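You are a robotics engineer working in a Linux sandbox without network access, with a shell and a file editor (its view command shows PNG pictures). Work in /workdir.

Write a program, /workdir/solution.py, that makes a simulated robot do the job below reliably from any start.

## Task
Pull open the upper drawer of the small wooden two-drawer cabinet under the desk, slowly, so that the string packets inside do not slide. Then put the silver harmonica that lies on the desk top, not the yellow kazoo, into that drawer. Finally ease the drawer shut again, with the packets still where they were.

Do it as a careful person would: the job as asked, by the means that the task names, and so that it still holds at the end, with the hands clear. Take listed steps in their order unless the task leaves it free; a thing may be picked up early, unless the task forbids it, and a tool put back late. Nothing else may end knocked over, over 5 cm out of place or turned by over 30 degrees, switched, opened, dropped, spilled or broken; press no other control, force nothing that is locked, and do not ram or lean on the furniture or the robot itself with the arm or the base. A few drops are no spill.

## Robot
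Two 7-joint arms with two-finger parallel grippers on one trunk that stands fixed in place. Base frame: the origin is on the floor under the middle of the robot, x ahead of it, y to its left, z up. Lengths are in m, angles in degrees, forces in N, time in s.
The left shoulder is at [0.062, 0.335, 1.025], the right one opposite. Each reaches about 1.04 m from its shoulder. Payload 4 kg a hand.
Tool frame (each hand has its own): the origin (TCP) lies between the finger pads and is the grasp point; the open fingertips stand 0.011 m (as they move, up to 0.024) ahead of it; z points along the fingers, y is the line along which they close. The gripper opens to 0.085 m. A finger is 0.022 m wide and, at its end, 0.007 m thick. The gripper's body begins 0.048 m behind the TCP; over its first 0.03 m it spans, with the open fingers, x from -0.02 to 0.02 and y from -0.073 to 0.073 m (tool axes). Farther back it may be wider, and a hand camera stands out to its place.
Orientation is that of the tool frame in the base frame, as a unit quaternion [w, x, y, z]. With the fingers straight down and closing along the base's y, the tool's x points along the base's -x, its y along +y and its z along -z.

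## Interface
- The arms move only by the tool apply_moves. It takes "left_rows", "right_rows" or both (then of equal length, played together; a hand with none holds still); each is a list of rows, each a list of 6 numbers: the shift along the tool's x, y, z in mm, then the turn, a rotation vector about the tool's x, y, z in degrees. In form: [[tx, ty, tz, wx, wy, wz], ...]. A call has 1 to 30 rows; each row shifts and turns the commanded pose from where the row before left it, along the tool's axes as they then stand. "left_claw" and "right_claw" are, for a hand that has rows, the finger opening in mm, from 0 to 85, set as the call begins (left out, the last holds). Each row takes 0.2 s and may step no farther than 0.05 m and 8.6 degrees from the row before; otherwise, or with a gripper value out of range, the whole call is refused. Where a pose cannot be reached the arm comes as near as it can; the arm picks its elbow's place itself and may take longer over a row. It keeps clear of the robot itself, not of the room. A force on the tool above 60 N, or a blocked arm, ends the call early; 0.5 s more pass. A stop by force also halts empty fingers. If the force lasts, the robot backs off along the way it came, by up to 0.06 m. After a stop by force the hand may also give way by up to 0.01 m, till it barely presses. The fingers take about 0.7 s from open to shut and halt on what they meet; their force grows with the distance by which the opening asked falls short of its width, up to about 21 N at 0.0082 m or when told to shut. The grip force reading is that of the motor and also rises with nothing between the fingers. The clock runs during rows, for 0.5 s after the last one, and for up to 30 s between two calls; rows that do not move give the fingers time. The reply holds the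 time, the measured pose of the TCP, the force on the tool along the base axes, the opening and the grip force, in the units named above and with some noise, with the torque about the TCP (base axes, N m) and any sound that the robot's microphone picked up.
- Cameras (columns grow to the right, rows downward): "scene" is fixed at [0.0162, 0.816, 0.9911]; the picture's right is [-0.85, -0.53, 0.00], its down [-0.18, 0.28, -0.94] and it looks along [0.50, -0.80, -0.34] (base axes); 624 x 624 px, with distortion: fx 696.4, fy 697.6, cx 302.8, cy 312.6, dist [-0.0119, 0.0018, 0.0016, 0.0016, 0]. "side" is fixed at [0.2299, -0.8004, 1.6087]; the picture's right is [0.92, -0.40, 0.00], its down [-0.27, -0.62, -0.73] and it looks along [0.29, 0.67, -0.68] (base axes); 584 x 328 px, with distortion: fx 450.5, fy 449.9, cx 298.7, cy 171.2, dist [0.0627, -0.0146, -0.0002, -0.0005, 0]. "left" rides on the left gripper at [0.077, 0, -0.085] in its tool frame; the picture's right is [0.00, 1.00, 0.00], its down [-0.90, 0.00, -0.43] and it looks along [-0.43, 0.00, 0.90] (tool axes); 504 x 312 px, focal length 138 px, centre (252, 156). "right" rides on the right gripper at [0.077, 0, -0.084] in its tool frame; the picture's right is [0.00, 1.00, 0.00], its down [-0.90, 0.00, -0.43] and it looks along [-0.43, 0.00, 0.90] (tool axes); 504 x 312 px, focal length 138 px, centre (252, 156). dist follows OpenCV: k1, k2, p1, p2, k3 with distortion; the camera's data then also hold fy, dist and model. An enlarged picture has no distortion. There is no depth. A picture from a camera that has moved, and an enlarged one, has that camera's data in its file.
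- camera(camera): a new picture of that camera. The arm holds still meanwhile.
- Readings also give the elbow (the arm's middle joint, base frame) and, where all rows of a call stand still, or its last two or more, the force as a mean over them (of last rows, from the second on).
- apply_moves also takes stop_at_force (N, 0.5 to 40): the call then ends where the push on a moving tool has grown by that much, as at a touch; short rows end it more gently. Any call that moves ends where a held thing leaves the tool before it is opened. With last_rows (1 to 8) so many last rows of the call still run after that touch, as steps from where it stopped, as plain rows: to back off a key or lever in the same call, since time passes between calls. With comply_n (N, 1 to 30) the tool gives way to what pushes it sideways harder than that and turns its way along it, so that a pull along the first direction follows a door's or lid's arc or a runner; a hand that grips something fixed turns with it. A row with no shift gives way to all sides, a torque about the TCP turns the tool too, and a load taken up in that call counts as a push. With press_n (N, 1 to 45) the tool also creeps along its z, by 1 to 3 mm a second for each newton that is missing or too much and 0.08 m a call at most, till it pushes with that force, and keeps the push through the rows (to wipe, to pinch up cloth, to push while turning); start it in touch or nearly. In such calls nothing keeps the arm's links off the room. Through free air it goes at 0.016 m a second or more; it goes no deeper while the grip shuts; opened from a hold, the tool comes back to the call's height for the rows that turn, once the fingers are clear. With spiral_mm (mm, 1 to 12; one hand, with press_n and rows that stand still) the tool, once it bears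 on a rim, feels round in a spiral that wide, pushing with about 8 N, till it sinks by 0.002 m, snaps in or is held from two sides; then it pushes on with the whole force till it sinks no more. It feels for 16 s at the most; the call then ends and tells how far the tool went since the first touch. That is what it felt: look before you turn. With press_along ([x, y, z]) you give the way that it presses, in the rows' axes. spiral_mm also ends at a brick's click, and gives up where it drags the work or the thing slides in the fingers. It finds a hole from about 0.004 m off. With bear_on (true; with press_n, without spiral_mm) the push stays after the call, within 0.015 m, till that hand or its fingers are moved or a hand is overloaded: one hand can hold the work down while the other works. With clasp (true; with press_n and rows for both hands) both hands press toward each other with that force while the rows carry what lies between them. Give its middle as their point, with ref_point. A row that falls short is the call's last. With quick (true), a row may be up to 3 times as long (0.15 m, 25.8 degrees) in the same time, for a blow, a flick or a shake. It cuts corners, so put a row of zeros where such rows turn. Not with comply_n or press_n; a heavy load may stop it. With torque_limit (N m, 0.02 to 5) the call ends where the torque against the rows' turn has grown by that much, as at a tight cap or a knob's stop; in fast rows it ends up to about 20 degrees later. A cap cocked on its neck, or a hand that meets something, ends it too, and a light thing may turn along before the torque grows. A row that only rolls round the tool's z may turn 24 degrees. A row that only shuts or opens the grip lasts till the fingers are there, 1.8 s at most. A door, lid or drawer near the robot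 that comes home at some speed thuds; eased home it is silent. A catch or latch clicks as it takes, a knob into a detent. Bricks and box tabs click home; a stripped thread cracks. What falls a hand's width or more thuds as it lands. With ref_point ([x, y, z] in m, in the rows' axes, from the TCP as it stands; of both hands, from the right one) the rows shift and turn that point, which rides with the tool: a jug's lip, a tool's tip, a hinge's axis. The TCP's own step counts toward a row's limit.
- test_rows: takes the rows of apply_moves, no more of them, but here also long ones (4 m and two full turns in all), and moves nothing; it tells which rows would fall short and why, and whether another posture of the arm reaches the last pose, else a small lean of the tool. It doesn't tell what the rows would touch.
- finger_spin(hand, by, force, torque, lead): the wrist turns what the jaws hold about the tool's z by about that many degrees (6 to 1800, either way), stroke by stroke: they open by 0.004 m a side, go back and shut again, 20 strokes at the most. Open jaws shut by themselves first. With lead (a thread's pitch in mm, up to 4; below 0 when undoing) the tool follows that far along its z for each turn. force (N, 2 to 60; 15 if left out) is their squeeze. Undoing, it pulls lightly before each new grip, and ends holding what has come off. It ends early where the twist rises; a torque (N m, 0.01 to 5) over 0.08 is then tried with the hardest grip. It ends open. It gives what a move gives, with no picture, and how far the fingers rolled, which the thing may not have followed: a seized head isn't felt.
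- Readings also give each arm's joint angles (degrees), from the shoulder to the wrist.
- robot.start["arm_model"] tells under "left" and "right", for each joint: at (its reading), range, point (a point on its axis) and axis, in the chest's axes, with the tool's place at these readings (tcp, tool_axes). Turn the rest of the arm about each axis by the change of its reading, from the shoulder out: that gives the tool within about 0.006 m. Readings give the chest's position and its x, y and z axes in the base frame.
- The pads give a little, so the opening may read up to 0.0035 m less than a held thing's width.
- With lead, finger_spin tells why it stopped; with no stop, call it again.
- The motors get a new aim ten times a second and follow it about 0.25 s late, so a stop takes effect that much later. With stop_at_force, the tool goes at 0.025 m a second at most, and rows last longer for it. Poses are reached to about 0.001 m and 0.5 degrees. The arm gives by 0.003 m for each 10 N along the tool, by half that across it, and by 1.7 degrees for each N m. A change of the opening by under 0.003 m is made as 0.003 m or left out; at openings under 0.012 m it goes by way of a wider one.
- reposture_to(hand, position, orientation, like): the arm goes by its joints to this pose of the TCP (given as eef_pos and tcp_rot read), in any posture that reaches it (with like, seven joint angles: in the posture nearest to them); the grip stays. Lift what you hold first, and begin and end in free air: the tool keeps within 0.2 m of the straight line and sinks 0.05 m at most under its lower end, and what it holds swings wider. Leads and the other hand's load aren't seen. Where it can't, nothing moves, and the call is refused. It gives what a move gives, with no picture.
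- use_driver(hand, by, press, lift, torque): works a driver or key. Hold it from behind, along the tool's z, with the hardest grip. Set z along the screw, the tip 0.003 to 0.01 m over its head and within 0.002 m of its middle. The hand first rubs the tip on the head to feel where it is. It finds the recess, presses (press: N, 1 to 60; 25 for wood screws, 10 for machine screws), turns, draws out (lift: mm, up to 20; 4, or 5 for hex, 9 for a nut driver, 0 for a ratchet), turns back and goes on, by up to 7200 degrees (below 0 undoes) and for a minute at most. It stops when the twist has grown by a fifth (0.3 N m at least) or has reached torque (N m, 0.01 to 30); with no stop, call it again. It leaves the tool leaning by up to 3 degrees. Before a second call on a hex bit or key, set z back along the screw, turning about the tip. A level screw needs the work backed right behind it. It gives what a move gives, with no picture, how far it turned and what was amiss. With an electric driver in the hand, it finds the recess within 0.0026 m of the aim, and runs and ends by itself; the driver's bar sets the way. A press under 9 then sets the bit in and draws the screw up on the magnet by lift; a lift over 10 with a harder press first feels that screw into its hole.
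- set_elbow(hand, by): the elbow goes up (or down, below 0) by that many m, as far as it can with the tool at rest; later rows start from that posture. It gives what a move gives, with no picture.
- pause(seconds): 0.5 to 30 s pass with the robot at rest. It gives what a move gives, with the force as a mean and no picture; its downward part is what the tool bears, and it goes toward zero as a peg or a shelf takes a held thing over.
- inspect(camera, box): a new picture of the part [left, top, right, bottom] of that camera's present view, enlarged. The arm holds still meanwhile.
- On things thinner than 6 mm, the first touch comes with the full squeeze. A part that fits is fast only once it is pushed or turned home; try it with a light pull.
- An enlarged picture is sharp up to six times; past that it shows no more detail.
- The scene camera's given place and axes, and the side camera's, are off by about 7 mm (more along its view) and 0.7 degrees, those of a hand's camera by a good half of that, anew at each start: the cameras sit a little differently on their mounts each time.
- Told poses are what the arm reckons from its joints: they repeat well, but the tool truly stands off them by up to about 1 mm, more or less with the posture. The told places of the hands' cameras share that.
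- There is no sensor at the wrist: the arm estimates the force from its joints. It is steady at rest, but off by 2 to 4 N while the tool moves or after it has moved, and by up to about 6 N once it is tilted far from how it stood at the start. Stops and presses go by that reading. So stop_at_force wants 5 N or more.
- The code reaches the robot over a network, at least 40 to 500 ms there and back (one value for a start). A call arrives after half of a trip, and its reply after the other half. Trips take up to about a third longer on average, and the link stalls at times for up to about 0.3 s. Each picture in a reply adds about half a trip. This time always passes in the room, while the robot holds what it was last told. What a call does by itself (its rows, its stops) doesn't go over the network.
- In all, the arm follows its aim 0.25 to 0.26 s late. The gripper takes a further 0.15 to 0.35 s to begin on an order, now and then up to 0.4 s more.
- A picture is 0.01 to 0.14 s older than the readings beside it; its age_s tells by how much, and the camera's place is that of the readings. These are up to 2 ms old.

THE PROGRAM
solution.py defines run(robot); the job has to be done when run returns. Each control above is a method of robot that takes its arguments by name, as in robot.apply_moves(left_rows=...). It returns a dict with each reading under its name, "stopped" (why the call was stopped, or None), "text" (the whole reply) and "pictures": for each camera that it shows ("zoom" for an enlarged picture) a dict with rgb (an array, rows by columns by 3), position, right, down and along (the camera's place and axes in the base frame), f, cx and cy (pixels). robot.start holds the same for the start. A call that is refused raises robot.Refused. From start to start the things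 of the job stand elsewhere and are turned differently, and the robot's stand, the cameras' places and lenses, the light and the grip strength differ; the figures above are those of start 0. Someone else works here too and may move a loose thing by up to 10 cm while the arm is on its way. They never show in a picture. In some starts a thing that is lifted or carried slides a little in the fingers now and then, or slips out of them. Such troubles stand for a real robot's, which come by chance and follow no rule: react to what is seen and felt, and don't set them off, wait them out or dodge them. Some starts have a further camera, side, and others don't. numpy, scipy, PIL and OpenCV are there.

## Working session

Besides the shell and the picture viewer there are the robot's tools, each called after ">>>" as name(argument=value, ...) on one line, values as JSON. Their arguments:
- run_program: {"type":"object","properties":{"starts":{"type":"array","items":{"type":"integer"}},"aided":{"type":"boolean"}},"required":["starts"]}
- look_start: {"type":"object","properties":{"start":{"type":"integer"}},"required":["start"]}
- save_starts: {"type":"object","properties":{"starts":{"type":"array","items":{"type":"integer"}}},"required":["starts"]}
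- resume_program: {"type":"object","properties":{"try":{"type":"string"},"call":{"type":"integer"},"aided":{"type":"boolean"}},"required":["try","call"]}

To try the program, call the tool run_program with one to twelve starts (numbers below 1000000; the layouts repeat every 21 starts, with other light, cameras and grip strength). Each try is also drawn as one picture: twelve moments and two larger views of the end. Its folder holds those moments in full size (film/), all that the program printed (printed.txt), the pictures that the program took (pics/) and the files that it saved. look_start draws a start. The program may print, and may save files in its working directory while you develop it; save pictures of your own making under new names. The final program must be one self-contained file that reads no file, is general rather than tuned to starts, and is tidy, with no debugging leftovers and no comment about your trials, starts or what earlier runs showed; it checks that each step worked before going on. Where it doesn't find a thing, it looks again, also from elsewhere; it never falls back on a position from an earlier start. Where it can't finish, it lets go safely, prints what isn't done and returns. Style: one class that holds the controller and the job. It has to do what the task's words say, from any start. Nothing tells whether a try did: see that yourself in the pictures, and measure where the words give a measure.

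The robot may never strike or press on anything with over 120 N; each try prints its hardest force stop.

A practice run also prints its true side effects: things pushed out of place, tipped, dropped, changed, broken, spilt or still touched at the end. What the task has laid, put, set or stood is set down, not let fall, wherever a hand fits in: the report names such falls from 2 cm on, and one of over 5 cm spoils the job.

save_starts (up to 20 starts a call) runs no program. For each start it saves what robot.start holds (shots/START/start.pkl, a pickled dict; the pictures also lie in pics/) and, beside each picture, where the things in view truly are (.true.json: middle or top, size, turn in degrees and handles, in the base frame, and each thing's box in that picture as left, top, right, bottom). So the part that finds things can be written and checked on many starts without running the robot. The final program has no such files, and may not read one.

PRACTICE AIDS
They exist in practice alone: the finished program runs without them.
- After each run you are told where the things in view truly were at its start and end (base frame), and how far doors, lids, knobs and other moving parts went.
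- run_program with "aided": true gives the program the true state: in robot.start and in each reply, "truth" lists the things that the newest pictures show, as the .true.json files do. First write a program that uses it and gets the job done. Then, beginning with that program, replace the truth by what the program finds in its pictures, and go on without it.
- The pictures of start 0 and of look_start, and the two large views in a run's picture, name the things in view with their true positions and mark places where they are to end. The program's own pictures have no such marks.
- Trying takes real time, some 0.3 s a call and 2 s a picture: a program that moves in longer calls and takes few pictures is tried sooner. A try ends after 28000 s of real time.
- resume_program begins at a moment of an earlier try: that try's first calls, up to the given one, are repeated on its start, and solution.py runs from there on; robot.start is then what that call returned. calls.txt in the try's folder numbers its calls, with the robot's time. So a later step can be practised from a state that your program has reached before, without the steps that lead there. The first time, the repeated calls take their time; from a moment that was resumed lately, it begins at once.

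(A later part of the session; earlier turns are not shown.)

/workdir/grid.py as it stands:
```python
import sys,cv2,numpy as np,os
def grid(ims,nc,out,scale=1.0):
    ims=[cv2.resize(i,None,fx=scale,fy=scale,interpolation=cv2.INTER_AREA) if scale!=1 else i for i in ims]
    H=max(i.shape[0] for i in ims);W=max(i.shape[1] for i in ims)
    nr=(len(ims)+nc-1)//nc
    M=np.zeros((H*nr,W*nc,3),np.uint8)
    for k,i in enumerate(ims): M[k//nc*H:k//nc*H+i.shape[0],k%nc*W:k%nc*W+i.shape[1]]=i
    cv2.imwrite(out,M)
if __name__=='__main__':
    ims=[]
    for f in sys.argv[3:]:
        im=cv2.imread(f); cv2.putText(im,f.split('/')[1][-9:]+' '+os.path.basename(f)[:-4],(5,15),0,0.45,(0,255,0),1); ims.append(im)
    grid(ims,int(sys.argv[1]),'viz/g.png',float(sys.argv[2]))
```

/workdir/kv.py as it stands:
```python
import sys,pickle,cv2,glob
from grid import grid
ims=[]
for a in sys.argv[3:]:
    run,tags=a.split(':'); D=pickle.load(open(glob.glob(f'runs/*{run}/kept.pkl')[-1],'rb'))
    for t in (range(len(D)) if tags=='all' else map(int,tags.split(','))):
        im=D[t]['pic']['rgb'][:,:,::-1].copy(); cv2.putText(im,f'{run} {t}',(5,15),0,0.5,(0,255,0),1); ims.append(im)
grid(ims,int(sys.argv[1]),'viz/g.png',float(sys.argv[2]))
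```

>>> run_program(starts=[42,39,53,14,4,12,13,17], aided=true)

```text
start 42: the program ran to its end; ended at 211 s after 185 calls; force stops 0; side effects: none; picture: runs/022_start42/film.png
truly, at the start (base frame, m): top pedestal drawer middle [0.787, 0.321, 0.411], slid to 0.0 (shut 0.0, open 0.38); harmonica middle [0.934, 0.029, 0.709], turned -160.0 degrees
truly, at the end (base frame, m): top pedestal drawer middle [0.53, 0.064, 0.411], slid to 0.3632 (shut 0.0, open 0.38); harmonica middle [0.934, 0.029, 0.709], turned -160.0 degrees; pedestal top top [0.556, 0.09, 0.378], turned -45.0 degrees; string packet middle [0.522, 0.169, 0.393], turned -45.0 degrees; string packet middle [0.614, 0.077, 0.393], turned -43.0 degrees; string packet middle [0.614, 0.261, 0.393], turned -47.0 degrees; string packet middle [0.706, 0.169, 0.393], turned -47.0 degrees; kazoo middle [0.951, -0.046, 0.711], turned -45.0 degrees; drawer lock thumb turn middle [0.527, -0.192, 0.495], turned to -0.0 degrees (shut 0.0, open 90.0); string packet middle [0.614, 0.077, 0.387], turned -44.0 degrees; string packet middle [0.522, 0.169, 0.387], turned -48.0 degrees; string packet middle [0.522, 0.169, 0.381], turned -45.0 degrees; scarf middle [0.96, -0.367, 0.627], its own corners [[0.874, -0.301, 0.637], [0.844, -0.405, 0.56], [1.049, -0.439, 0.563], [1.056, -0.382, 0.702]], 19% lying open; string packet middle [0.706, 0.169, 0.387], turned -45.0 degrees; string packet middle [0.706, 0.169, 0.381], turned -46.0 degrees; string packet middle [0.614, 0.261, 0.387], turned -44.0 degrees
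truly, parts that move: top pedestal drawer slides from 0 (shut) to 380 (open) mm: 0 at the start, 0 to 363.2 on the way, 363.2 at the end; drawer lock thumb turn turns from 0 (shut) to 90 (open) degrees: -0 at the start, -0 to -0 on the way, -0 at the end; bottom pedestal drawer slides from 0 (shut) to 380 (open) mm: 0 at the start, 0 to 0 on the way, 0 at the end
Not done: put the harmonica in it, shut the drawer (the harmonica could not be held).
t=211 ['nogrip', 'nogrip', 'nogrip', 'nogrip', 'nogrip', 'nogrip', 'nogrip', 'nogrip', 'nogrip', 'nogrip', 'nogrip', 'nogrip', 'nogrip', 'nogrip', 'nogrip', 'nogrip', 'nogrip', 'nogrip', 'nogrip', 'nogrip']

start 39: the program ran to its end; ended at 387 s after 242 calls; force stops 0; side effects: none; picture: runs/022_start39/film.png
truly, at the start (base frame, m): top pedestal drawer middle [0.786, 0.322, 0.411], slid to 0.0 (shut 0.0, open 0.38); harmonica middle [0.835, 0.28, 0.709], turned -131.0 degrees
truly, at the end (base frame, m): top pedestal drawer middle [0.53, 0.065, 0.411], slid to 0.3623 (shut 0.0, open 0.38); harmonica middle [0.835, 0.28, 0.709], turned -131.0 degrees; pedestal top top [0.556, 0.091, 0.378], turned -45.0 degrees; string packet middle [0.481, 0.128, 0.393], turned -45.0 degrees; string packet middle [0.573, 0.036, 0.393], turned -43.0 degrees; string packet middle [0.573, 0.22, 0.393], turned -47.0 degrees; string packet middle [0.665, 0.128, 0.393], turned -47.0 degrees; drawer lock thumb turn middle [0.527, -0.191, 0.495], turned to -0.0 degrees (shut 0.0, open 90.0); string packet middle [0.573, 0.036, 0.387], turned -44.0 degrees; string packet middle [0.481, 0.128, 0.387], turned -48.0 degrees; string packet middle [0.481, 0.128, 0.381], turned -45.0 degrees; kazoo middle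 [0.951, -0.046, 0.711], turned -45.0 degrees; hard drive middle [0.901, 0.471, 0.561], turned -41.0 degrees; string packet middle [0.665, 0.128, 0.387], turned -45.0 degrees; string packet middle [0.665, 0.128, 0.381], turned -45.0 degrees; string packet middle [0.573, 0.22, 0.387], turned -44.0 degrees
truly, parts that move: top pedestal drawer slides from 0 (shut) to 380 (open) mm: 0 at the start, 0 to 362.3 on the way, 362.3 at the end; drawer lock thumb turn turns from 0 (shut) to 90 (open) degrees: -0 at the start, -0 to -0 on the way, -0 at the end; bottom pedestal drawer slides from 0 (shut) to 380 (open) mm: 0 at the start, 0 to 0 on the way, 0 at the end
Not done: put the harmonica in it, shut the drawer (the harmonica could not be held).
t=387 ['nogrip', 'nogrip', 'nogrip', 'nogrip', 'nogrip', 'nogrip', 'nogrip', 'nogrip', 'nogrip', 'nogrip', 'nogrip', 'nogrip', 'nogrip', 'nogrip', 'nogrip', 'nogrip', 'nogrip', 'nogrip', 'nogrip', 'nogrip']

start 53: the program ran to its end; ended at 281 s after 148 calls; force stops 0; side effects: none; picture: runs/022_start53/film.png
truly, at the start (base frame, m): top pedestal drawer middle [0.893, 0.286, 0.411], slid to 0.0 (shut 0.0, open 0.38); harmonica middle [0.832, 0.072, 0.709], turned 55.0 degrees
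truly, at the end (base frame, m): top pedestal drawer middle [0.893, 0.286, 0.411], slid to -0.0 (shut 0.0, open 0.38); harmonica middle [0.854, 0.228, 0.387], turned -48.0 degrees; string packet middle [0.87, 0.376, 0.393], turned -45.0 degrees; string packet middle [0.962, 0.284, 0.393], turned -43.0 degrees; string packet middle [0.962, 0.468, 0.393], turned -47.0 degrees; string packet middle [1.054, 0.376, 0.393], turned -47.0 degrees; drawer lock thumb turn middle [0.89, 0.03, 0.495], turned to -0.0 degrees (shut 0.0, open 90.0)
truly, parts that move: top pedestal drawer slides from 0 (shut) to 380 (open) mm: 0 at the start, 0 to 361.7 on the way, -0 at the end; drawer lock thumb turn turns from 0 (shut) to 90 (open) degrees: -0 at the start, -0 to -0 on the way, -0 at the end; bottom pedestal drawer slides from 0 (shut) to 380 (open) mm: 0 at the start, 0 to 0 on the way, 0 at the end
The harmonica lies in the drawer and the drawer is shut.
t=281 ['nogrip', 'nogrip', 'nogrip', 'nogrip', 'nogrip', 'nogrip', 'nogrip', 'nogrip', 'nogrip', 'nogrip', 'nogrip']

start 14: the program ran to its end; ended at 334 s after 245 calls; force stops 0; side effects: none; picture: runs/022_start14/film.png
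truly, at the start (base frame, m): top pedestal drawer middle [0.892, 0.357, 0.411], slid to 0.0 (shut 0.0, open 0.38); harmonica middle [0.856, 0.089, 0.709], turned -33.0 degrees
truly, at the end (base frame, m): top pedestal drawer middle [0.639, 0.103, 0.411], slid to 0.359 (shut 0.0, open 0.38); harmonica middle [0.856, 0.089, 0.709], turned -33.0 degrees; pedestal top top [0.665, 0.129, 0.378], turned -45.0 degrees; string packet middle [0.597, 0.173, 0.393], turned -45.0 degrees; string packet middle [0.689, 0.081, 0.393], turned -43.0 degrees; string packet middle [0.689, 0.265, 0.393], turned -47.0 degrees; string packet middle [0.781, 0.173, 0.393], turned -47.0 degrees; drawer lock thumb turn middle [0.636, -0.153, 0.495], turned to -0.0 degrees (shut 0.0, open 90.0); string packet middle [0.689, 0.081, 0.387], turned -44.0 degrees; string packet middle [0.689, 0.081, 0.381], turned -49.0 degrees; string packet middle [0.597, 0.173, 0.387], turned -48.0 degrees; string packet middle [0.597, 0.173, 0.381], turned -45.0 degrees; kazoo middle [1.057, -0.01, 0.711], turned -45.0 degrees; string packet middle [0.781, 0.173, 0.387], turned -45.0 degrees; string packet middle [0.781, 0.173, 0.381], turned -45.0 degrees; string packet middle [0.689, 0.265, 0.387], turned -44.0 degrees
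truly, parts that move: top pedestal drawer slides from 0 (shut) to 380 (open) mm: 0 at the start, 0 to 359.1 on the way, 359 at the end; drawer lock thumb turn turns from 0 (shut) to 90 (open) degrees: -0 at the start, -0 to -0 on the way, -0 at the end; bottom pedestal drawer slides from 0 (shut) to 380 (open) mm: 0 at the start, 0 to 0 on the way, 0 at the end
Not done: put the harmonica in it, shut the drawer (the harmonica could not be held).
t=334 ['nogrip', 'nogrip', 'nogrip', 'nogrip', 'nogrip', 'nogrip', 'nogrip', 'nogrip', 'nogrip', 'nogrip', 'nogrip', 'nogrip', 'nogrip', 'nogrip', 'nogrip', 'nogrip', 'nogrip', 'nogrip', 'nogrip', 'nogrip']

start 4: the program ran to its end; ended at 358 s after 245 calls; force stops 0; side effects: none; picture: runs/022_start4/film.png
truly, at the start (base frame, m): top pedestal drawer middle [0.892, 0.357, 0.411], slid to 0.0 (shut 0.0, open 0.38); harmonica middle [0.863, 0.07, 0.709], turned 178.0 degrees
truly, at the end (base frame, m): top pedestal drawer middle [0.638, 0.102, 0.411], slid to 0.36 (shut 0.0, open 0.38); harmonica middle [0.863, 0.07, 0.709], turned 178.0 degrees; pedestal top top [0.664, 0.128, 0.378], turned -45.0 degrees; string packet middle [0.637, 0.213, 0.393], turned -45.0 degrees; string packet middle [0.729, 0.121, 0.393], turned -43.0 degrees; string packet middle [0.729, 0.305, 0.393], turned -47.0 degrees; string packet middle [0.821, 0.213, 0.393], turned -47.0 degrees; drawer lock thumb turn middle [0.635, -0.154, 0.495], turned to -0.0 degrees (shut 0.0, open 90.0); kazoo middle [1.057, -0.01, 0.711], turned -45.0 degrees; string packet middle [0.729, 0.121, 0.387], turned -44.0 degrees; string packet middle [0.729, 0.121, 0.381], turned -49.0 degrees; string packet middle [0.637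, 0.213, 0.381], turned -45.0 degrees; string packet middle [0.821, 0.213, 0.387], turned -45.0 degrees; string packet middle [0.821, 0.213, 0.381], turned -45.0 degrees
truly, parts that move: top pedestal drawer slides from 0 (shut) to 380 (open) mm: 0 at the start, 0 to 360 on the way, 360 at the end; drawer lock thumb turn turns from 0 (shut) to 90 (open) degrees: -0 at the start, -0 to -0 on the way, -0 at the end; bottom pedestal drawer slides from 0 (shut) to 380 (open) mm: 0 at the start, 0 to 0 on the way, 0 at the end
Not done: put the harmonica in it, shut the drawer (the harmonica could not be held).
t=358 ['nogrip', 'nogrip', 'nogrip', 'nogrip', 'nogrip', 'nogrip', 'nogrip', 'nogrip', 'nogrip', 'nogrip', 'nogrip', 'nogrip', 'nogrip', 'nogrip', 'nogrip', 'nogrip', 'nogrip', 'nogrip', 'nogrip', 'nogrip']

start 12: the program ran to its end; ended at 370 s after 245 calls; force stops 0; side effects: none; picture: runs/022_start12/film.png
truly, at the start (base frame, m): top pedestal drawer middle [0.893, 0.286, 0.411], slid to 0.0 (shut 0.0, open 0.38); harmonica middle [0.87, 0.112, 0.709], turned 145.0 degrees
truly, at the end (base frame, m): top pedestal drawer middle [0.635, 0.028, 0.411], slid to 0.3648 (shut 0.0, open 0.38); harmonica middle [0.87, 0.112, 0.709], turned 145.0 degrees; pedestal top top [0.661, 0.054, 0.378], turned -45.0 degrees; string packet middle [0.593, 0.098, 0.393], turned -45.0 degrees; string packet middle [0.685, 0.007, 0.393], turned -43.0 degrees; string packet middle [0.685, 0.19, 0.393], turned -47.0 degrees; string packet middle [0.777, 0.098, 0.393], turned -47.0 degrees; drawer lock thumb turn middle [0.632, -0.228, 0.495], turned to -0.0 degrees (shut 0.0, open 90.0); string packet middle [0.685, 0.007, 0.387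], turned -44.0 degrees; string packet middle [0.685, 0.007, 0.381], turned -49.0 degrees; string packet middle [0.593, 0.098, 0.387], turned -48.0 degrees; string packet middle [0.593, 0.098, 0.381], turned -45.0 degrees; kazoo middle [1.057, -0.081, 0.711], turned -45.0 degrees; string packet middle [0.777, 0.098, 0.387], turned -45.0 degrees; string packet middle [0.777, 0.098, 0.381], turned -46.0 degrees; hard drive middle [1.008, 0.435, 0.561], turned -41.0 degrees
truly, parts that move: top pedestal drawer slides from 0 (shut) to 380 (open) mm: 0 at the start, 0 to 364.8 on the way, 364.8 at the end; drawer lock thumb turn turns from 0 (shut) to 90 (open) degrees: -0 at the start, -0 to -0 on the way, -0 at the end; bottom pedestal drawer slides from 0 (shut) to 380 (open) mm: 0 at the start, 0 to 0 on the way, 0 at the end
Not done: put the harmonica in it, shut the drawer (the harmonica could not be held).
t=370 ['nogrip', 'nogrip', 'nogrip', 'nogrip', 'nogrip', 'nogrip', 'nogrip', 'nogrip', 'nogrip', 'nogrip', 'nogrip', 'nogrip', 'nogrip', 'nogrip', 'nogrip', 'nogrip', 'nogrip', 'nogrip', 'nogrip', 'nogrip']

start 13: the program ran to its end; ended at 369 s after 240 calls; force stops 0; side effects: none; picture: runs/022_start13/film.png
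truly, at the start (base frame, m): top pedestal drawer middle [0.892, 0.357, 0.411], slid to 0.0 (shut 0.0, open 0.38); harmonica middle [0.815, 0.172, 0.709], turned 26.0 degrees
truly, at the end (base frame, m): top pedestal drawer middle [0.635, 0.099, 0.411], slid to 0.3649 (shut 0.0, open 0.38); harmonica middle [0.858, 0.113, 0.709], turned 25.0 degrees; pedestal top top [0.66, 0.125, 0.378], turned -45.0 degrees; string packet middle [0.651, 0.227, 0.393], turned -45.0 degrees; string packet middle [0.743, 0.135, 0.393], turned -43.0 degrees; string packet middle [0.743, 0.319, 0.393], turned -47.0 degrees; string packet middle [0.835, 0.227, 0.393], turned -47.0 degrees; drawer lock thumb turn middle [0.632, -0.157, 0.495], turned to -0.0 degrees (shut 0.0, open 90.0); kazoo middle [1.057, -0.01, 0.711], turned -45.0 degrees; string packet middle [0.743, 0.135, 0.387], turned -44.0 degrees; string packet middle [0.743, 0.135, 0.381], turned -49.0 degrees; string packet middle [0.651, 0.227, 0.387], turned -48.0 degrees; string packet middle [0.651, 0.227, 0.381], turned -45.0 degrees; string packet middle [0.835, 0.227, 0.387], turned -45.0 degrees; string packet middle [0.835, 0.227, 0.381], turned -45.0 degrees
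truly, parts that move: top pedestal drawer slides from 0 (shut) to 380 (open) mm: 0 at the start, 0 to 364.9 on the way, 364.9 at the end; drawer lock thumb turn turns from 0 (shut) to 90 (open) degrees: -0 at the start, -0 to -0 on the way, -0 at the end; bottom pedestal drawer slides from 0 (shut) to 380 (open) mm: 0 at the start, 0 to 0 on the way, 0 at the end
Not done: put the harmonica in it, shut the drawer (the harmonica could not be held).
t=369 ['nogrip', 'nogrip', 'nogrip', 'nogrip', 'nogrip', 'nogrip', 'nogrip', 'nogrip', 'nogrip', 'nogrip', 'nogrip', 'nogrip', 'nogrip', 'nogrip', 'nogrip', 'nogrip', 'nogrip', 'nogrip', 'nogrip']

start 17: the program ran to its end; ended at 217 s after 99 calls; force stops 0; side effects: none; picture: runs/022_start17/film.png
truly, at the start (base frame, m): top pedestal drawer middle [0.857, 0.322, 0.411], slid to 0.0 (shut 0.0, open 0.38); harmonica middle [0.805, 0.115, 0.709], turned -108.0 degrees
truly, at the end (base frame, m): top pedestal drawer middle [0.857, 0.322, 0.411], slid to -0.0 (shut 0.0, open 0.38); harmonica middle [0.845, 0.28, 0.387], turned -45.0 degrees; string packet middle [0.859, 0.435, 0.393], turned -45.0 degrees; string packet middle [0.951, 0.343, 0.393], turned -43.0 degrees; string packet middle [0.951, 0.527, 0.393], turned -47.0 degrees; string packet middle [1.043, 0.435, 0.393], turned -47.0 degrees; drawer lock thumb turn middle [0.854, 0.065, 0.495], turned to -0.0 degrees (shut 0.0, open 90.0)
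truly, parts that move: top pedestal drawer slides from 0 (shut) to 380 (open) mm: 0 at the start, 0 to 360.1 on the way, -0 at the end; drawer lock thumb turn turns from 0 (shut) to 90 (open) degrees: -0 at the start, -0 to -0 on the way, -0 at the end; bottom pedestal drawer slides from 0 (shut) to 380 (open) mm: 0 at the start, 0 to 0 on the way, 0 at the end
The harmonica lies in the drawer and the drawer is shut.
t=217 ['nogrip', 'nogrip', 'nogrip', 'nogrip', 'nogrip']
```

```bash
cd /workdir && for s in 42 39 14 4 12 13 53 17; do echo "== $s"; grep -E "harmonica_on" runs/022_start$s/log.txt | sed -n 5,6p | cut -c1-130; done; python3 kv.py 4 0.75 022_start42:9 022_start39:9,10 022_start14:9,10 022_start4:9,10 022_start12:10
```

```text
== 42
72  see harmonica_on_desk pic 9 [0.55, 0.55, 0.31] [322. 108.] err [25. 12.] -1 true [313.  83. 709.] -160 tilt 0
74  see harmonica_on_desk pic 10 [0.86, 0.86, 0.48] [307.  78.] err [-7.  0.] 0 true [313.  83. 709.] -160 tilt 0
== 39
78  see harmonica_on_desk pic 9 [0.55, 0.55, 0.3] [ 61. 210.] err [12. 18.] 3 true [ 65. 188. 709.] -131 tilt 0
82  see harmonica_on_desk pic 10 [0.47, 0.47, 0.32] [ 60. 218.] err [17. 25.] -6 true [ 65. 188. 709.] -131 tilt 0
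== 14
69  see harmonica_on_desk pic 9 [0.64, 0.34, 0.31] [183. -26.] err [ 15. -10.] 0 true [165. -30. 709.] -33 tilt 0
73  see harmonica_on_desk pic 10 [0.51, 0.31, 0.27] [190. -23.] err [ 23. -13.] -1 true [165. -30. 709.] -33 tilt 0
== 4
73  see harmonica_on_desk pic 9 [0.45, 0.26, 0.22] [194. -26.] err [16.  2.] -4 true [184. -39. 709.] 178 tilt 0
77  see harmonica_on_desk pic 10 [0.45, 0.28, 0.27] [201. -21.] err [24.  0.] 1 true [184. -39. 709.] 178 tilt 0
== 12
72  see harmonica_on_desk pic 9 [0.39, 0.27, 0.26] [127.  48.] err [ 17. -14.] -1 true [106.  45. 709.] 145 tilt 0
76  see harmonica_on_desk pic 10 [0.38, 0.27, 0.27] [136.  46.] err [ 22. -21.] 4 true [106.  45. 709.] 145 tilt 0
== 13
74  see harmonica_on_desk pic 9 [0.72, 0.72, 0.29] [146. -14.] err [-4.  1.] 0 true [150. -12. 709.] 25 tilt 0
74  see harmonica_on_desk pic 10 [0.55, 0.55, 0.25] [147. -15.] err [-5. -0.] -0 true [150. -12. 709.] 25 tilt 0
== 53
77  see harmonica_on_desk pic 9 [0.43, 0.42, 0.28] [103.  -3.] err [3. 5.] 1 true [104.  -8. 709.] 55 tilt 0
82  see harmonica_on_desk pic 10 [0.36, 0.36, 0.3] [96. 20.] err [14. 26.] -9 true [104.  -8. 709.] 55 tilt 0
== 17
82  see harmonica_on_desk pic 9 [0.36, 0.34, 0.3] [149. -16.] err [-13.   7.] -21 true [163. -13. 709.] -106 tilt 0
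84  see harmonica_on_desk pic 10 [0.44, 0.25, 0.22] [157.  -6.] err [1. 9.] -18 true [163. -13. 709.] -106 tilt 0
```

View /workdir/viz/g.png

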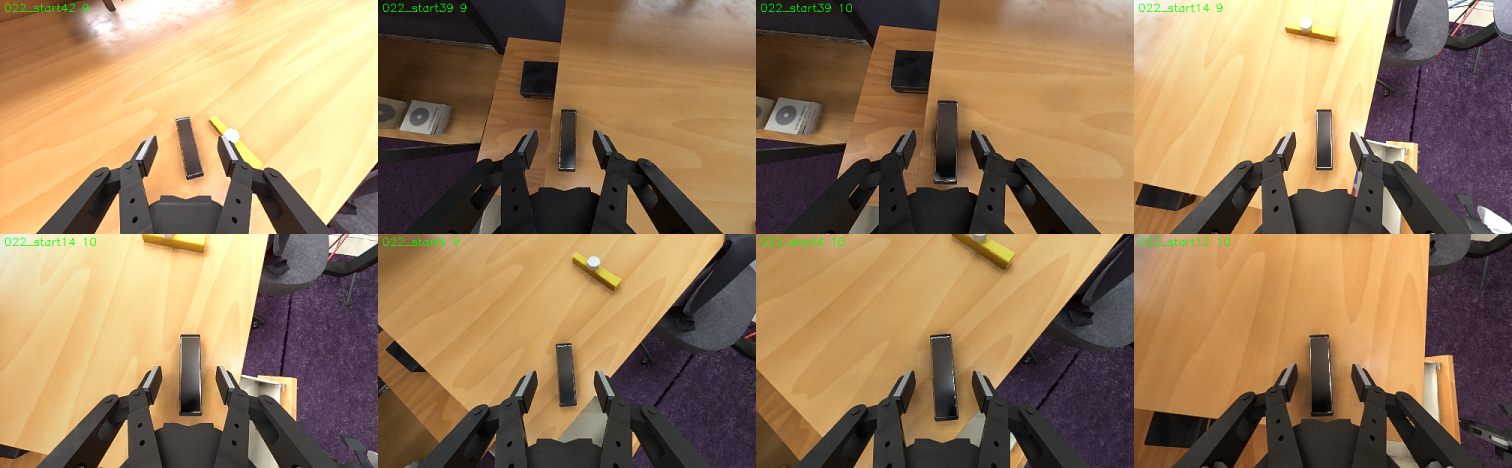

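```bash
cd /workdir; ls; wc -l dev/job.py; sed -n 1,330p dev/job.py
```

```text
dev
ed1.py
ed2.py
ed3.py
ed4.py
ed5.py
grid.py
ik.py
kin.py
kv.py
lg.sh
mk.sh
mont.py
pics
runs
shots
show.py
sm.sh
solution.py
start0
t.py
t1.py
t10.py
t11.py
t12.py
t13.py
t14.py
t15.py
t16.py
t17.py
t2.py
t3.py
t4.py
t5.py
t6.py
t7.py
t8.py
t9.py
tab.py
vis.py
viz
999 dev/job.py
"""Open the cabinet's upper drawer, lay the harmonica in it and ease it shut.

A frame is (x, y, heading in degrees) on the floor. Places in a frame are
(right, inward, up) in metres, with inward along the heading. A tool pose is
a position and a matrix whose columns are the tool's axes.
"""
import itertools

import cv2
import numpy as np
from scipy import ndimage, optimize
from scipy.spatial.transform import Rotation

HANDS = ("left", "right")
UP = np.array([0.0, 0.0, 1.0])
BASE = np.zeros(3)
PIXEL = 0.002                       # of a view from above

# The robot.
ROW_TIME = 0.2
WRIST_TO_TCP = 0.3095
REACH = 0.726                       # shoulder to wrist, with the elbow still a little bent
WIDE, AJAR = 0.085, 0.036           # finger openings
TOUCH = 6                           # N
SWING_HEIGHT = 0.9

# The furniture. The cabinet's frame is at the middle of its front, the desk's at its corner.
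CABINET = ((-0.21, 0.0, 0.045), (0.21, 0.55, 0.538))
DESK = ((-0.005, -0.015, 0.0), (1.2, 0.6, 0.70))
DESK_TOP = DESK[1][2]
DESK_FLARE = 0.08                   # its front edge runs aslant
DESK_WINDOW = ((0.0, 0.55), (-0.04, 0.45))
DESK_VIEWS = ((0.2, 0.03), (0.4, 0.0), (0.15, 0.25))
CARRY_HEIGHT = DESK_TOP + 0.072
OUTSIDE = -0.2                      # this far before the cabinet a hand passes the desk's edge

# The drawer, in the frame of its front.
BAR = np.array([0.0, -0.031, 0.465])
BITE = 0.006                        # how far the bar lies ahead of the TCP
PULLING_ARM = ((-0.15, -0.5, 0.0), (0.15, -0.03, 1.0))
DRAWER_FLOOR = 0.378
DRAWER_INSIDE = ((-0.18, 0.18), (0.027, 0.5))
DRAWER_WALLS = (((-0.21, 0.0, 0.0), (0.21, 0.018, 0.513)), ((-0.19, 0.0, 0.0), (0.19, 0.027, 0.48)),
                ((-0.19, 0.0, 0.0), (-0.18, 0.5, 0.48)), ((0.18, 0.0, 0.0), (0.19, 0.5, 0.48)))
OVER_WALLS = 0.13                   # a hand this much higher than its place in the drawer is clear of it
PULL = 0.36
SLOW, CREEP = 0.045, 0.0025         # m/s

# The things.
HARMONICA = ((-0.0135, -0.05, 0.0), (0.0135, 0.05, 0.019))
KAZOO = ((-0.012, -0.055, 0.0), (0.012, 0.055, 0.023))
KAZOO_BODY = ((-0.009, -0.055, 0.0), (0.009, 0.055, 0.012))
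PACKETS_TOP = DRAWER_FLOOR + 0.018
LIFT = 0.045


class HarmonicaJob:
    """The controller, the vision and the steps of the job."""

    def __init__(self, robot):
        self.robot = robot
        self.state = dict(robot.start)
        self.arms = robot.start["arm_model"]
        self.cabinet = self.desk = self.kazoo = None    # frames
        self.travel = 0.0                               # how far the drawer stands open
        self.puller = self.carrier = None               # the hands for the drawer and the harmonica
        self.pulling_axes = self.shut_position = None   # the puller's pose on the shut drawer
        self.on_handle = self.holding = False
        self.drawer_view = None                         # the open drawer before the harmonica goes in
        self.packets = []                               # boxes
        self.pictures = []                              # those that show the desk's corner
        self.flaws = set()

    # ---------------------------------------------------------------- geometry

    @staticmethod
    def axes_of(frame):
        """The frame's right, inward and up as columns."""
        cos, sin = np.cos(np.radians(frame[2])), np.sin(np.radians(frame[2]))
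        return np.array([[sin, cos, 0.0], [-cos, sin, 0.0], UP])

    def place(self, frame, points):
        """Base coordinates of places given in a frame."""
        return np.asarray(points) @ self.axes_of(frame).T + [frame[0], frame[1], 0.0]

    def local(self, frame, points):
        """Places in a frame of points given in base coordinates."""
        return (np.asarray(points) - [frame[0], frame[1], 0.0]) @ self.axes_of(frame)

    def shifted(self, frame, right, inward, turn=0.0):
        return np.array([*self.place(frame, [right, inward, 0.0])[:2], frame[2] + turn])

    def grid(self, frame, rights, inwards, height):
        """A level grid of points, indexed by right and inward."""
        return self.place(frame, np.stack(np.broadcast_arrays(rights[:, None], inwards, height), -1))

    @staticmethod
    def at_height(point, height):
        return np.array([point[0], point[1], height])

    @staticmethod
    def pointing(heading, pitch):
        """Tool axes with the fingers along a heading, pitched down, and the camera above them."""
        return Rotation.from_euler("ZYZ", [heading, 90 + pitch, 180], degrees=True).as_matrix()

    @staticmethod
    def level(axes):
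        """The level direction in which the fingers of such a tool point."""
        return np.cross(UP, axes[:, 1])

    @property
    def front(self):
        """The frame of the drawer's front."""
        return self.shifted(self.cabinet, 0.0, -self.travel)

    # ---------------------------------------------------------------- the robot's shape and reach

    @staticmethod
    def fingertip(opening):
        """How far the fingertips stand ahead of the TCP."""
        return 0.0235 - 0.013 * (opening / WIDE) ** 2.7

    def tip_depth(self, axes, opening):
        """How far the fingers' lowest edge lies under the TCP."""
        return -self.fingertip(opening) * axes[2, 2] + 0.011 * abs(axes[2, 0])

    def hand_shape(self, opening):
        """Balls (x, y, z, radius) in tool axes: those that the hand's camera sees, and the others."""
        half, tip = opening / 2, self.fingertip(opening)
        chain = np.array([[0.006, half + 0.003, tip - 0.005, 0.005], [0.004, half + 0.007, tip - 0.035, 0.009],
                          [0.005, half + 0.023, tip - 0.05, 0.009], [0.005, 0.0555 + 0.14 * half, -0.063 - 0.58 * half, 0.009]])
        finger = np.vstack([np.linspace(a, b, 3, endpoint=False) for a, b in zip(chain, chain[1:])] + [chain[-1]])
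        finger = np.vstack([finger, finger * [-1, 1, 1, 1], [0.0, 0.01 + half / 2, -0.056, 0.02]])
        camera = np.array([[0.078, 0.022, -0.092, 0.025], [0.058, 0.025, -0.145, 0.025]])
        wrist = [[0.0, 0.0, -z, 0.047] for z in np.arange(0.12, 0.36, 0.04)]
        mirror = [1, -1, 1, 1]
        return (np.vstack([finger, finger * mirror, [0.0, 0.0, -0.08, 0.042]]),
                np.vstack([camera, camera * mirror, wrist, [-0.042, 0.0, -0.095, 0.022]]))

    def gap(self, points, box):
        """Distance of points from a box (frame, low corner, high corner)."""
        frame, low, high = box
        places = self.local(frame, points)
        return np.linalg.norm(places - np.clip(places, low, high), axis=-1)

    def clearance(self, positions, axes, balls, boxes):
        """For each position of the tool, the least gap between its balls and the boxes."""
        centres = positions[:, None] + balls[:, :3] @ axes.T
        gaps = [(self.gap(centres, box) - balls[:, 3]).min(axis=1) for box in boxes]
        return np.min([np.ones(len(positions)), *gaps], axis=0)

    def from_chest(self, points):
        return self.state["chest position"] + np.asarray(points) @ np.array(self.state["chest axes"])

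    def shoulder(self, hand):
        return self.from_chest(self.arms[hand]["point"][1])

    def bearing(self, hand, point):
        """The heading from a shoulder to a point."""
        x, y = np.subtract(point[:2], self.shoulder(hand)[:2])
        return np.degrees(np.arctan2(y, x))

    def stretch(self, hand, positions, axes):
        """The distance from shoulder to wrist that the tool needs at each position."""
        return np.linalg.norm(positions - WRIST_TO_TCP * axes[:, 2] - self.shoulder(hand), axis=-1)

    def tool_at(self, hand, joints):
        """The tool pose that joint angles give."""
        arm = self.arms[hand]
        position, axes = np.array(arm["tcp"]), np.array(arm["tool_axes"]).T
        for angle, pivot, axis in reversed(list(zip(np.subtract(joints, arm["at"]), arm["point"], arm["axis"]))):
            turn = Rotation.from_rotvec(np.multiply(axis, angle), degrees=True).as_matrix()
            position, axes = turn @ (position - pivot) + pivot, turn @ axes
        return self.from_chest(position), np.array(self.state["chest axes"]).T @ axes

    def posture(self, hand, position, axes):
        """Joint angles that reach a pose with the elbow up and the wrist little twisted."""
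        def error(joints):
            reached, reached_axes = self.tool_at(hand, joints)
            turn = Rotation.from_matrix(reached_axes @ axes.T).as_rotvec()
            return np.r_[reached - position, 0.3 * turn, 1e-3 * joints[2], 1e-5 * joints[[4, 6]]]

        low, high = np.transpose(self.arms[hand]["range"])
        guesses = ([-self.bearing(hand, position), 45.0, 0.0, 100.0, 0.0, bend, 0.0] for bend in (-45.0, 45.0))
        fits = (optimize.least_squares(error, guess, bounds=(low + 5, high - 5), x_scale=30, max_nfev=60)
                for guess in guesses)
        return min(fits, key=lambda fit: fit.cost).x

    # ---------------------------------------------------------------- moving

    def call(self, control, **arguments):
        reply = getattr(self.robot, control)(**arguments)
        self.state.update(reply)
        return reply

    def pose(self, hand):
        w, x, y, z = self.state[hand + "_tcp_rot"]
        return np.array(self.state[hand + "_eef_pos"]), Rotation.from_quat([x, y, z, w]).as_matrix()

    def opening(self, hand):
        return self.state[hand + "_gripper_width"]

    def move(self, hand, position, axes=None, speed=0.15, opening=None, **options):
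        """Move in a straight line, easing in and out. Returns why the robot stopped early, if it did."""
        if opening is not None:
            options[hand + "_claw"] = 1000 * opening
        axes = self.pose(hand)[1] if axes is None else axes

        def way():
            start, start_axes = self.pose(hand)
            return start_axes.T @ (position - start), Rotation.from_matrix(start_axes.T @ axes).as_rotvec()

        shift, turn = way()
        seconds = np.pi / 2 * max(np.linalg.norm(shift) / speed, np.degrees(np.linalg.norm(turn)) / 40)
        pieces = int(seconds / (28 * ROW_TIME)) + 1
        count = int(seconds / pieces / ROW_TIME) + 2
        for remaining in range(pieces, 0, -1):
            shift, turn = way()
            eased = (1 - np.cos(np.linspace(0, np.pi, count + 1))) / 2 / remaining
            rows = [[*Rotation.from_rotvec(-done * turn).apply(1000 * step * shift).tolist(),
                     *np.degrees(step * turn).tolist()] for done, step in zip(eased, np.diff(eased))]
            stopped = self.call("apply_moves", **{hand + "_rows": rows}, **options)["stopped"]
            if stopped:
                return stopped
        return None

    def check_arrival(self, hand, position, stopped):
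        miss = np.linalg.norm(self.pose(hand)[0] - position)
        if miss > 0.012:
            raise RuntimeError(f"the {hand} hand ended {miss:.3f} m short of its goal ({stopped or 'out of reach'})")

    def go(self, hand, position, axes=None, **options):
        """A move through free air, which has to arrive."""
        self.check_arrival(hand, position, self.move(hand, position, axes, **options))

    def feel(self, hand, position, force=TOUCH, speed=0.025):
        """A slow move that ends at a touch. Returns whether it was stopped."""
        return bool(self.move(hand, position, speed=speed, stop_at_force=force))

    def swing(self, hand, position, axes):
        """Change the arm's posture high above the furniture, then come straight down to a pose."""
        here = self.pose(hand)[0]
        if here[2] < SWING_HEIGHT - 0.03:
            self.go(hand, self.at_height(here, SWING_HEIGHT))
        above = self.at_height(position, max(position[2], SWING_HEIGHT))
        x, y, z, w = Rotation.from_matrix(axes).as_quat().tolist()
        try:
            stopped = self.call("reposture_to", hand=hand, position=above.tolist(), orientation=[w, x, y, z],
                                like=self.posture(hand, above, axes).tolist())["stopped"]
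        except self.robot.Refused:
            stopped = self.move(hand, above, axes)
        self.check_arrival(hand, above, stopped)
        if position[2] < SWING_HEIGHT:
            self.go(hand, position, axes, speed=0.2)

    def fly(self, hand, position, axes, opening=None):
        """Move above the furniture: in a straight line if the arm's posture allows, else by a swing."""
        self.move(hand, position, axes, speed=0.2, opening=opening)
        reached, reached_axes = self.pose(hand)
        if np.linalg.norm(reached - position) > 0.01 or np.abs(reached_axes - axes).max() > 0.05:
            self.swing(hand, position, axes)

    def set_fingers(self, hand, opening):
        """Open or shut the fingers and wait for them."""
        self.call("apply_moves", **{hand + "_rows": [[0.0] * 6] * 6, hand + "_claw": 1000 * opening})

    # ---------------------------------------------------------------- pictures

    def look(self, hand):
        """A new picture from a hand's camera, with a mask of what its own fingers leave clear."""
        return self.masked(hand, self.call("camera", camera=hand)["pictures"][hand])

    def look_closer(self, hand, picture, point, size):
        """An enlarged picture of the surroundings of a point that lies in the hand's present view."""
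        shape = np.array(picture["rgb"].shape[1::-1])
        share = np.clip(size * picture["f"] / np.linalg.norm(point - picture["position"]) / shape[1], 1 / 6, 1)
        corner = np.clip(self.project(picture, point) - share * shape / 2, 0, (1 - share) * shape)
        box = [int(pixel) for pixel in (*corner, *(corner + share * shape))]
        return self.masked(hand, self.call("inspect", camera=hand, box=box)["pictures"]["zoom"])

    def masked(self, hand, picture):
        position, axes = self.pose(hand)
        balls = self.hand_shape(self.opening(hand))[0]
        centres = position + balls[:, :3] @ axes.T - picture["position"]
        rows, columns = np.indices(picture["rgb"].shape[:2])[..., None] + 0.5
        rays = ((columns - picture["cx"]) * picture["right"] + (rows - picture["cy"]) * picture["down"]
                + picture["f"] * picture["along"])
        rays /= np.linalg.norm(rays, axis=-1, keepdims=True)
        grazing = np.sqrt((centres ** 2).sum(axis=1) - (balls[:, 3] + 0.007) ** 2)
        return dict(picture, clear=(rays @ centres.T < grazing).all(axis=-1).astype(np.uint8))

    @staticmethod
    def project(picture, points):
        """Columns and rows of base points; those behind the camera fall outside the picture."""
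        rays = points - picture["position"]
        depth = np.maximum(rays @ picture["along"], 1e-4)
        return (picture["cx"] + picture["f"] * (rays @ picture["right"]) / depth,
                picture["cy"] + picture["f"] * (rays @ picture["down"]) / depth)

    def sample(self, picture, image, points):
        """Values at base points of an image made from the picture."""
        columns, rows = self.project(picture, points)
        return ndimage.map_coordinates(image, [rows - 0.5, columns - 0.5], order=1, mode="nearest")

    @staticmethod
    def colours(rgb):
        """Red, green and blue, slightly smoothed."""
        return cv2.GaussianBlur(rgb.astype(np.float32), (0, 0), 1.0).transpose(2, 0, 1) + 5

    def flatten(self, picture, corner, right, down, size, step):
        """The part of a plane that begins at the corner, as a camera facing it would show it."""
        along, offset = np.cross(right, down), corner - picture["position"]
        across, downward = ((np.arange(round(length / step)) + 0.5) * step for length in size)
        points = corner + across[:, None] * right + downward[:, None, None] * down
        columns, rows = (np.float32(pixels - 0.5) for pixels in self.project(picture, points))
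        return dict(rgb=cv2.remap(picture["rgb"], columns, rows, cv2.INTER_LINEAR, borderMode=cv2.BORDER_REPLICATE),
                    clear=cv2.remap(picture["clear"], columns, rows, cv2.INTER_NEAREST),
                    position=picture["position"], right=right, down=down, along=along,
                    f=offset @ along / step, cx=-(offset @ right) / step, cy=-(offset @ down) / step)

    def from_above(self, picture, frame, window, height):
        """A level window in a frame, seen from above with inward at the top."""
        (left, right), (near, far) = window
        axes = self.axes_of(frame)
        return self.flatten(picture, self.place(frame, [left, far, height]), axes[:, 0], -axes[:, 1],
                            (right - left, far - near), PIXEL)

    @staticmethod
    def box_edges(box, inset, axes):
        """Points on those edges of a shrunk box that run along the given axes."""
```

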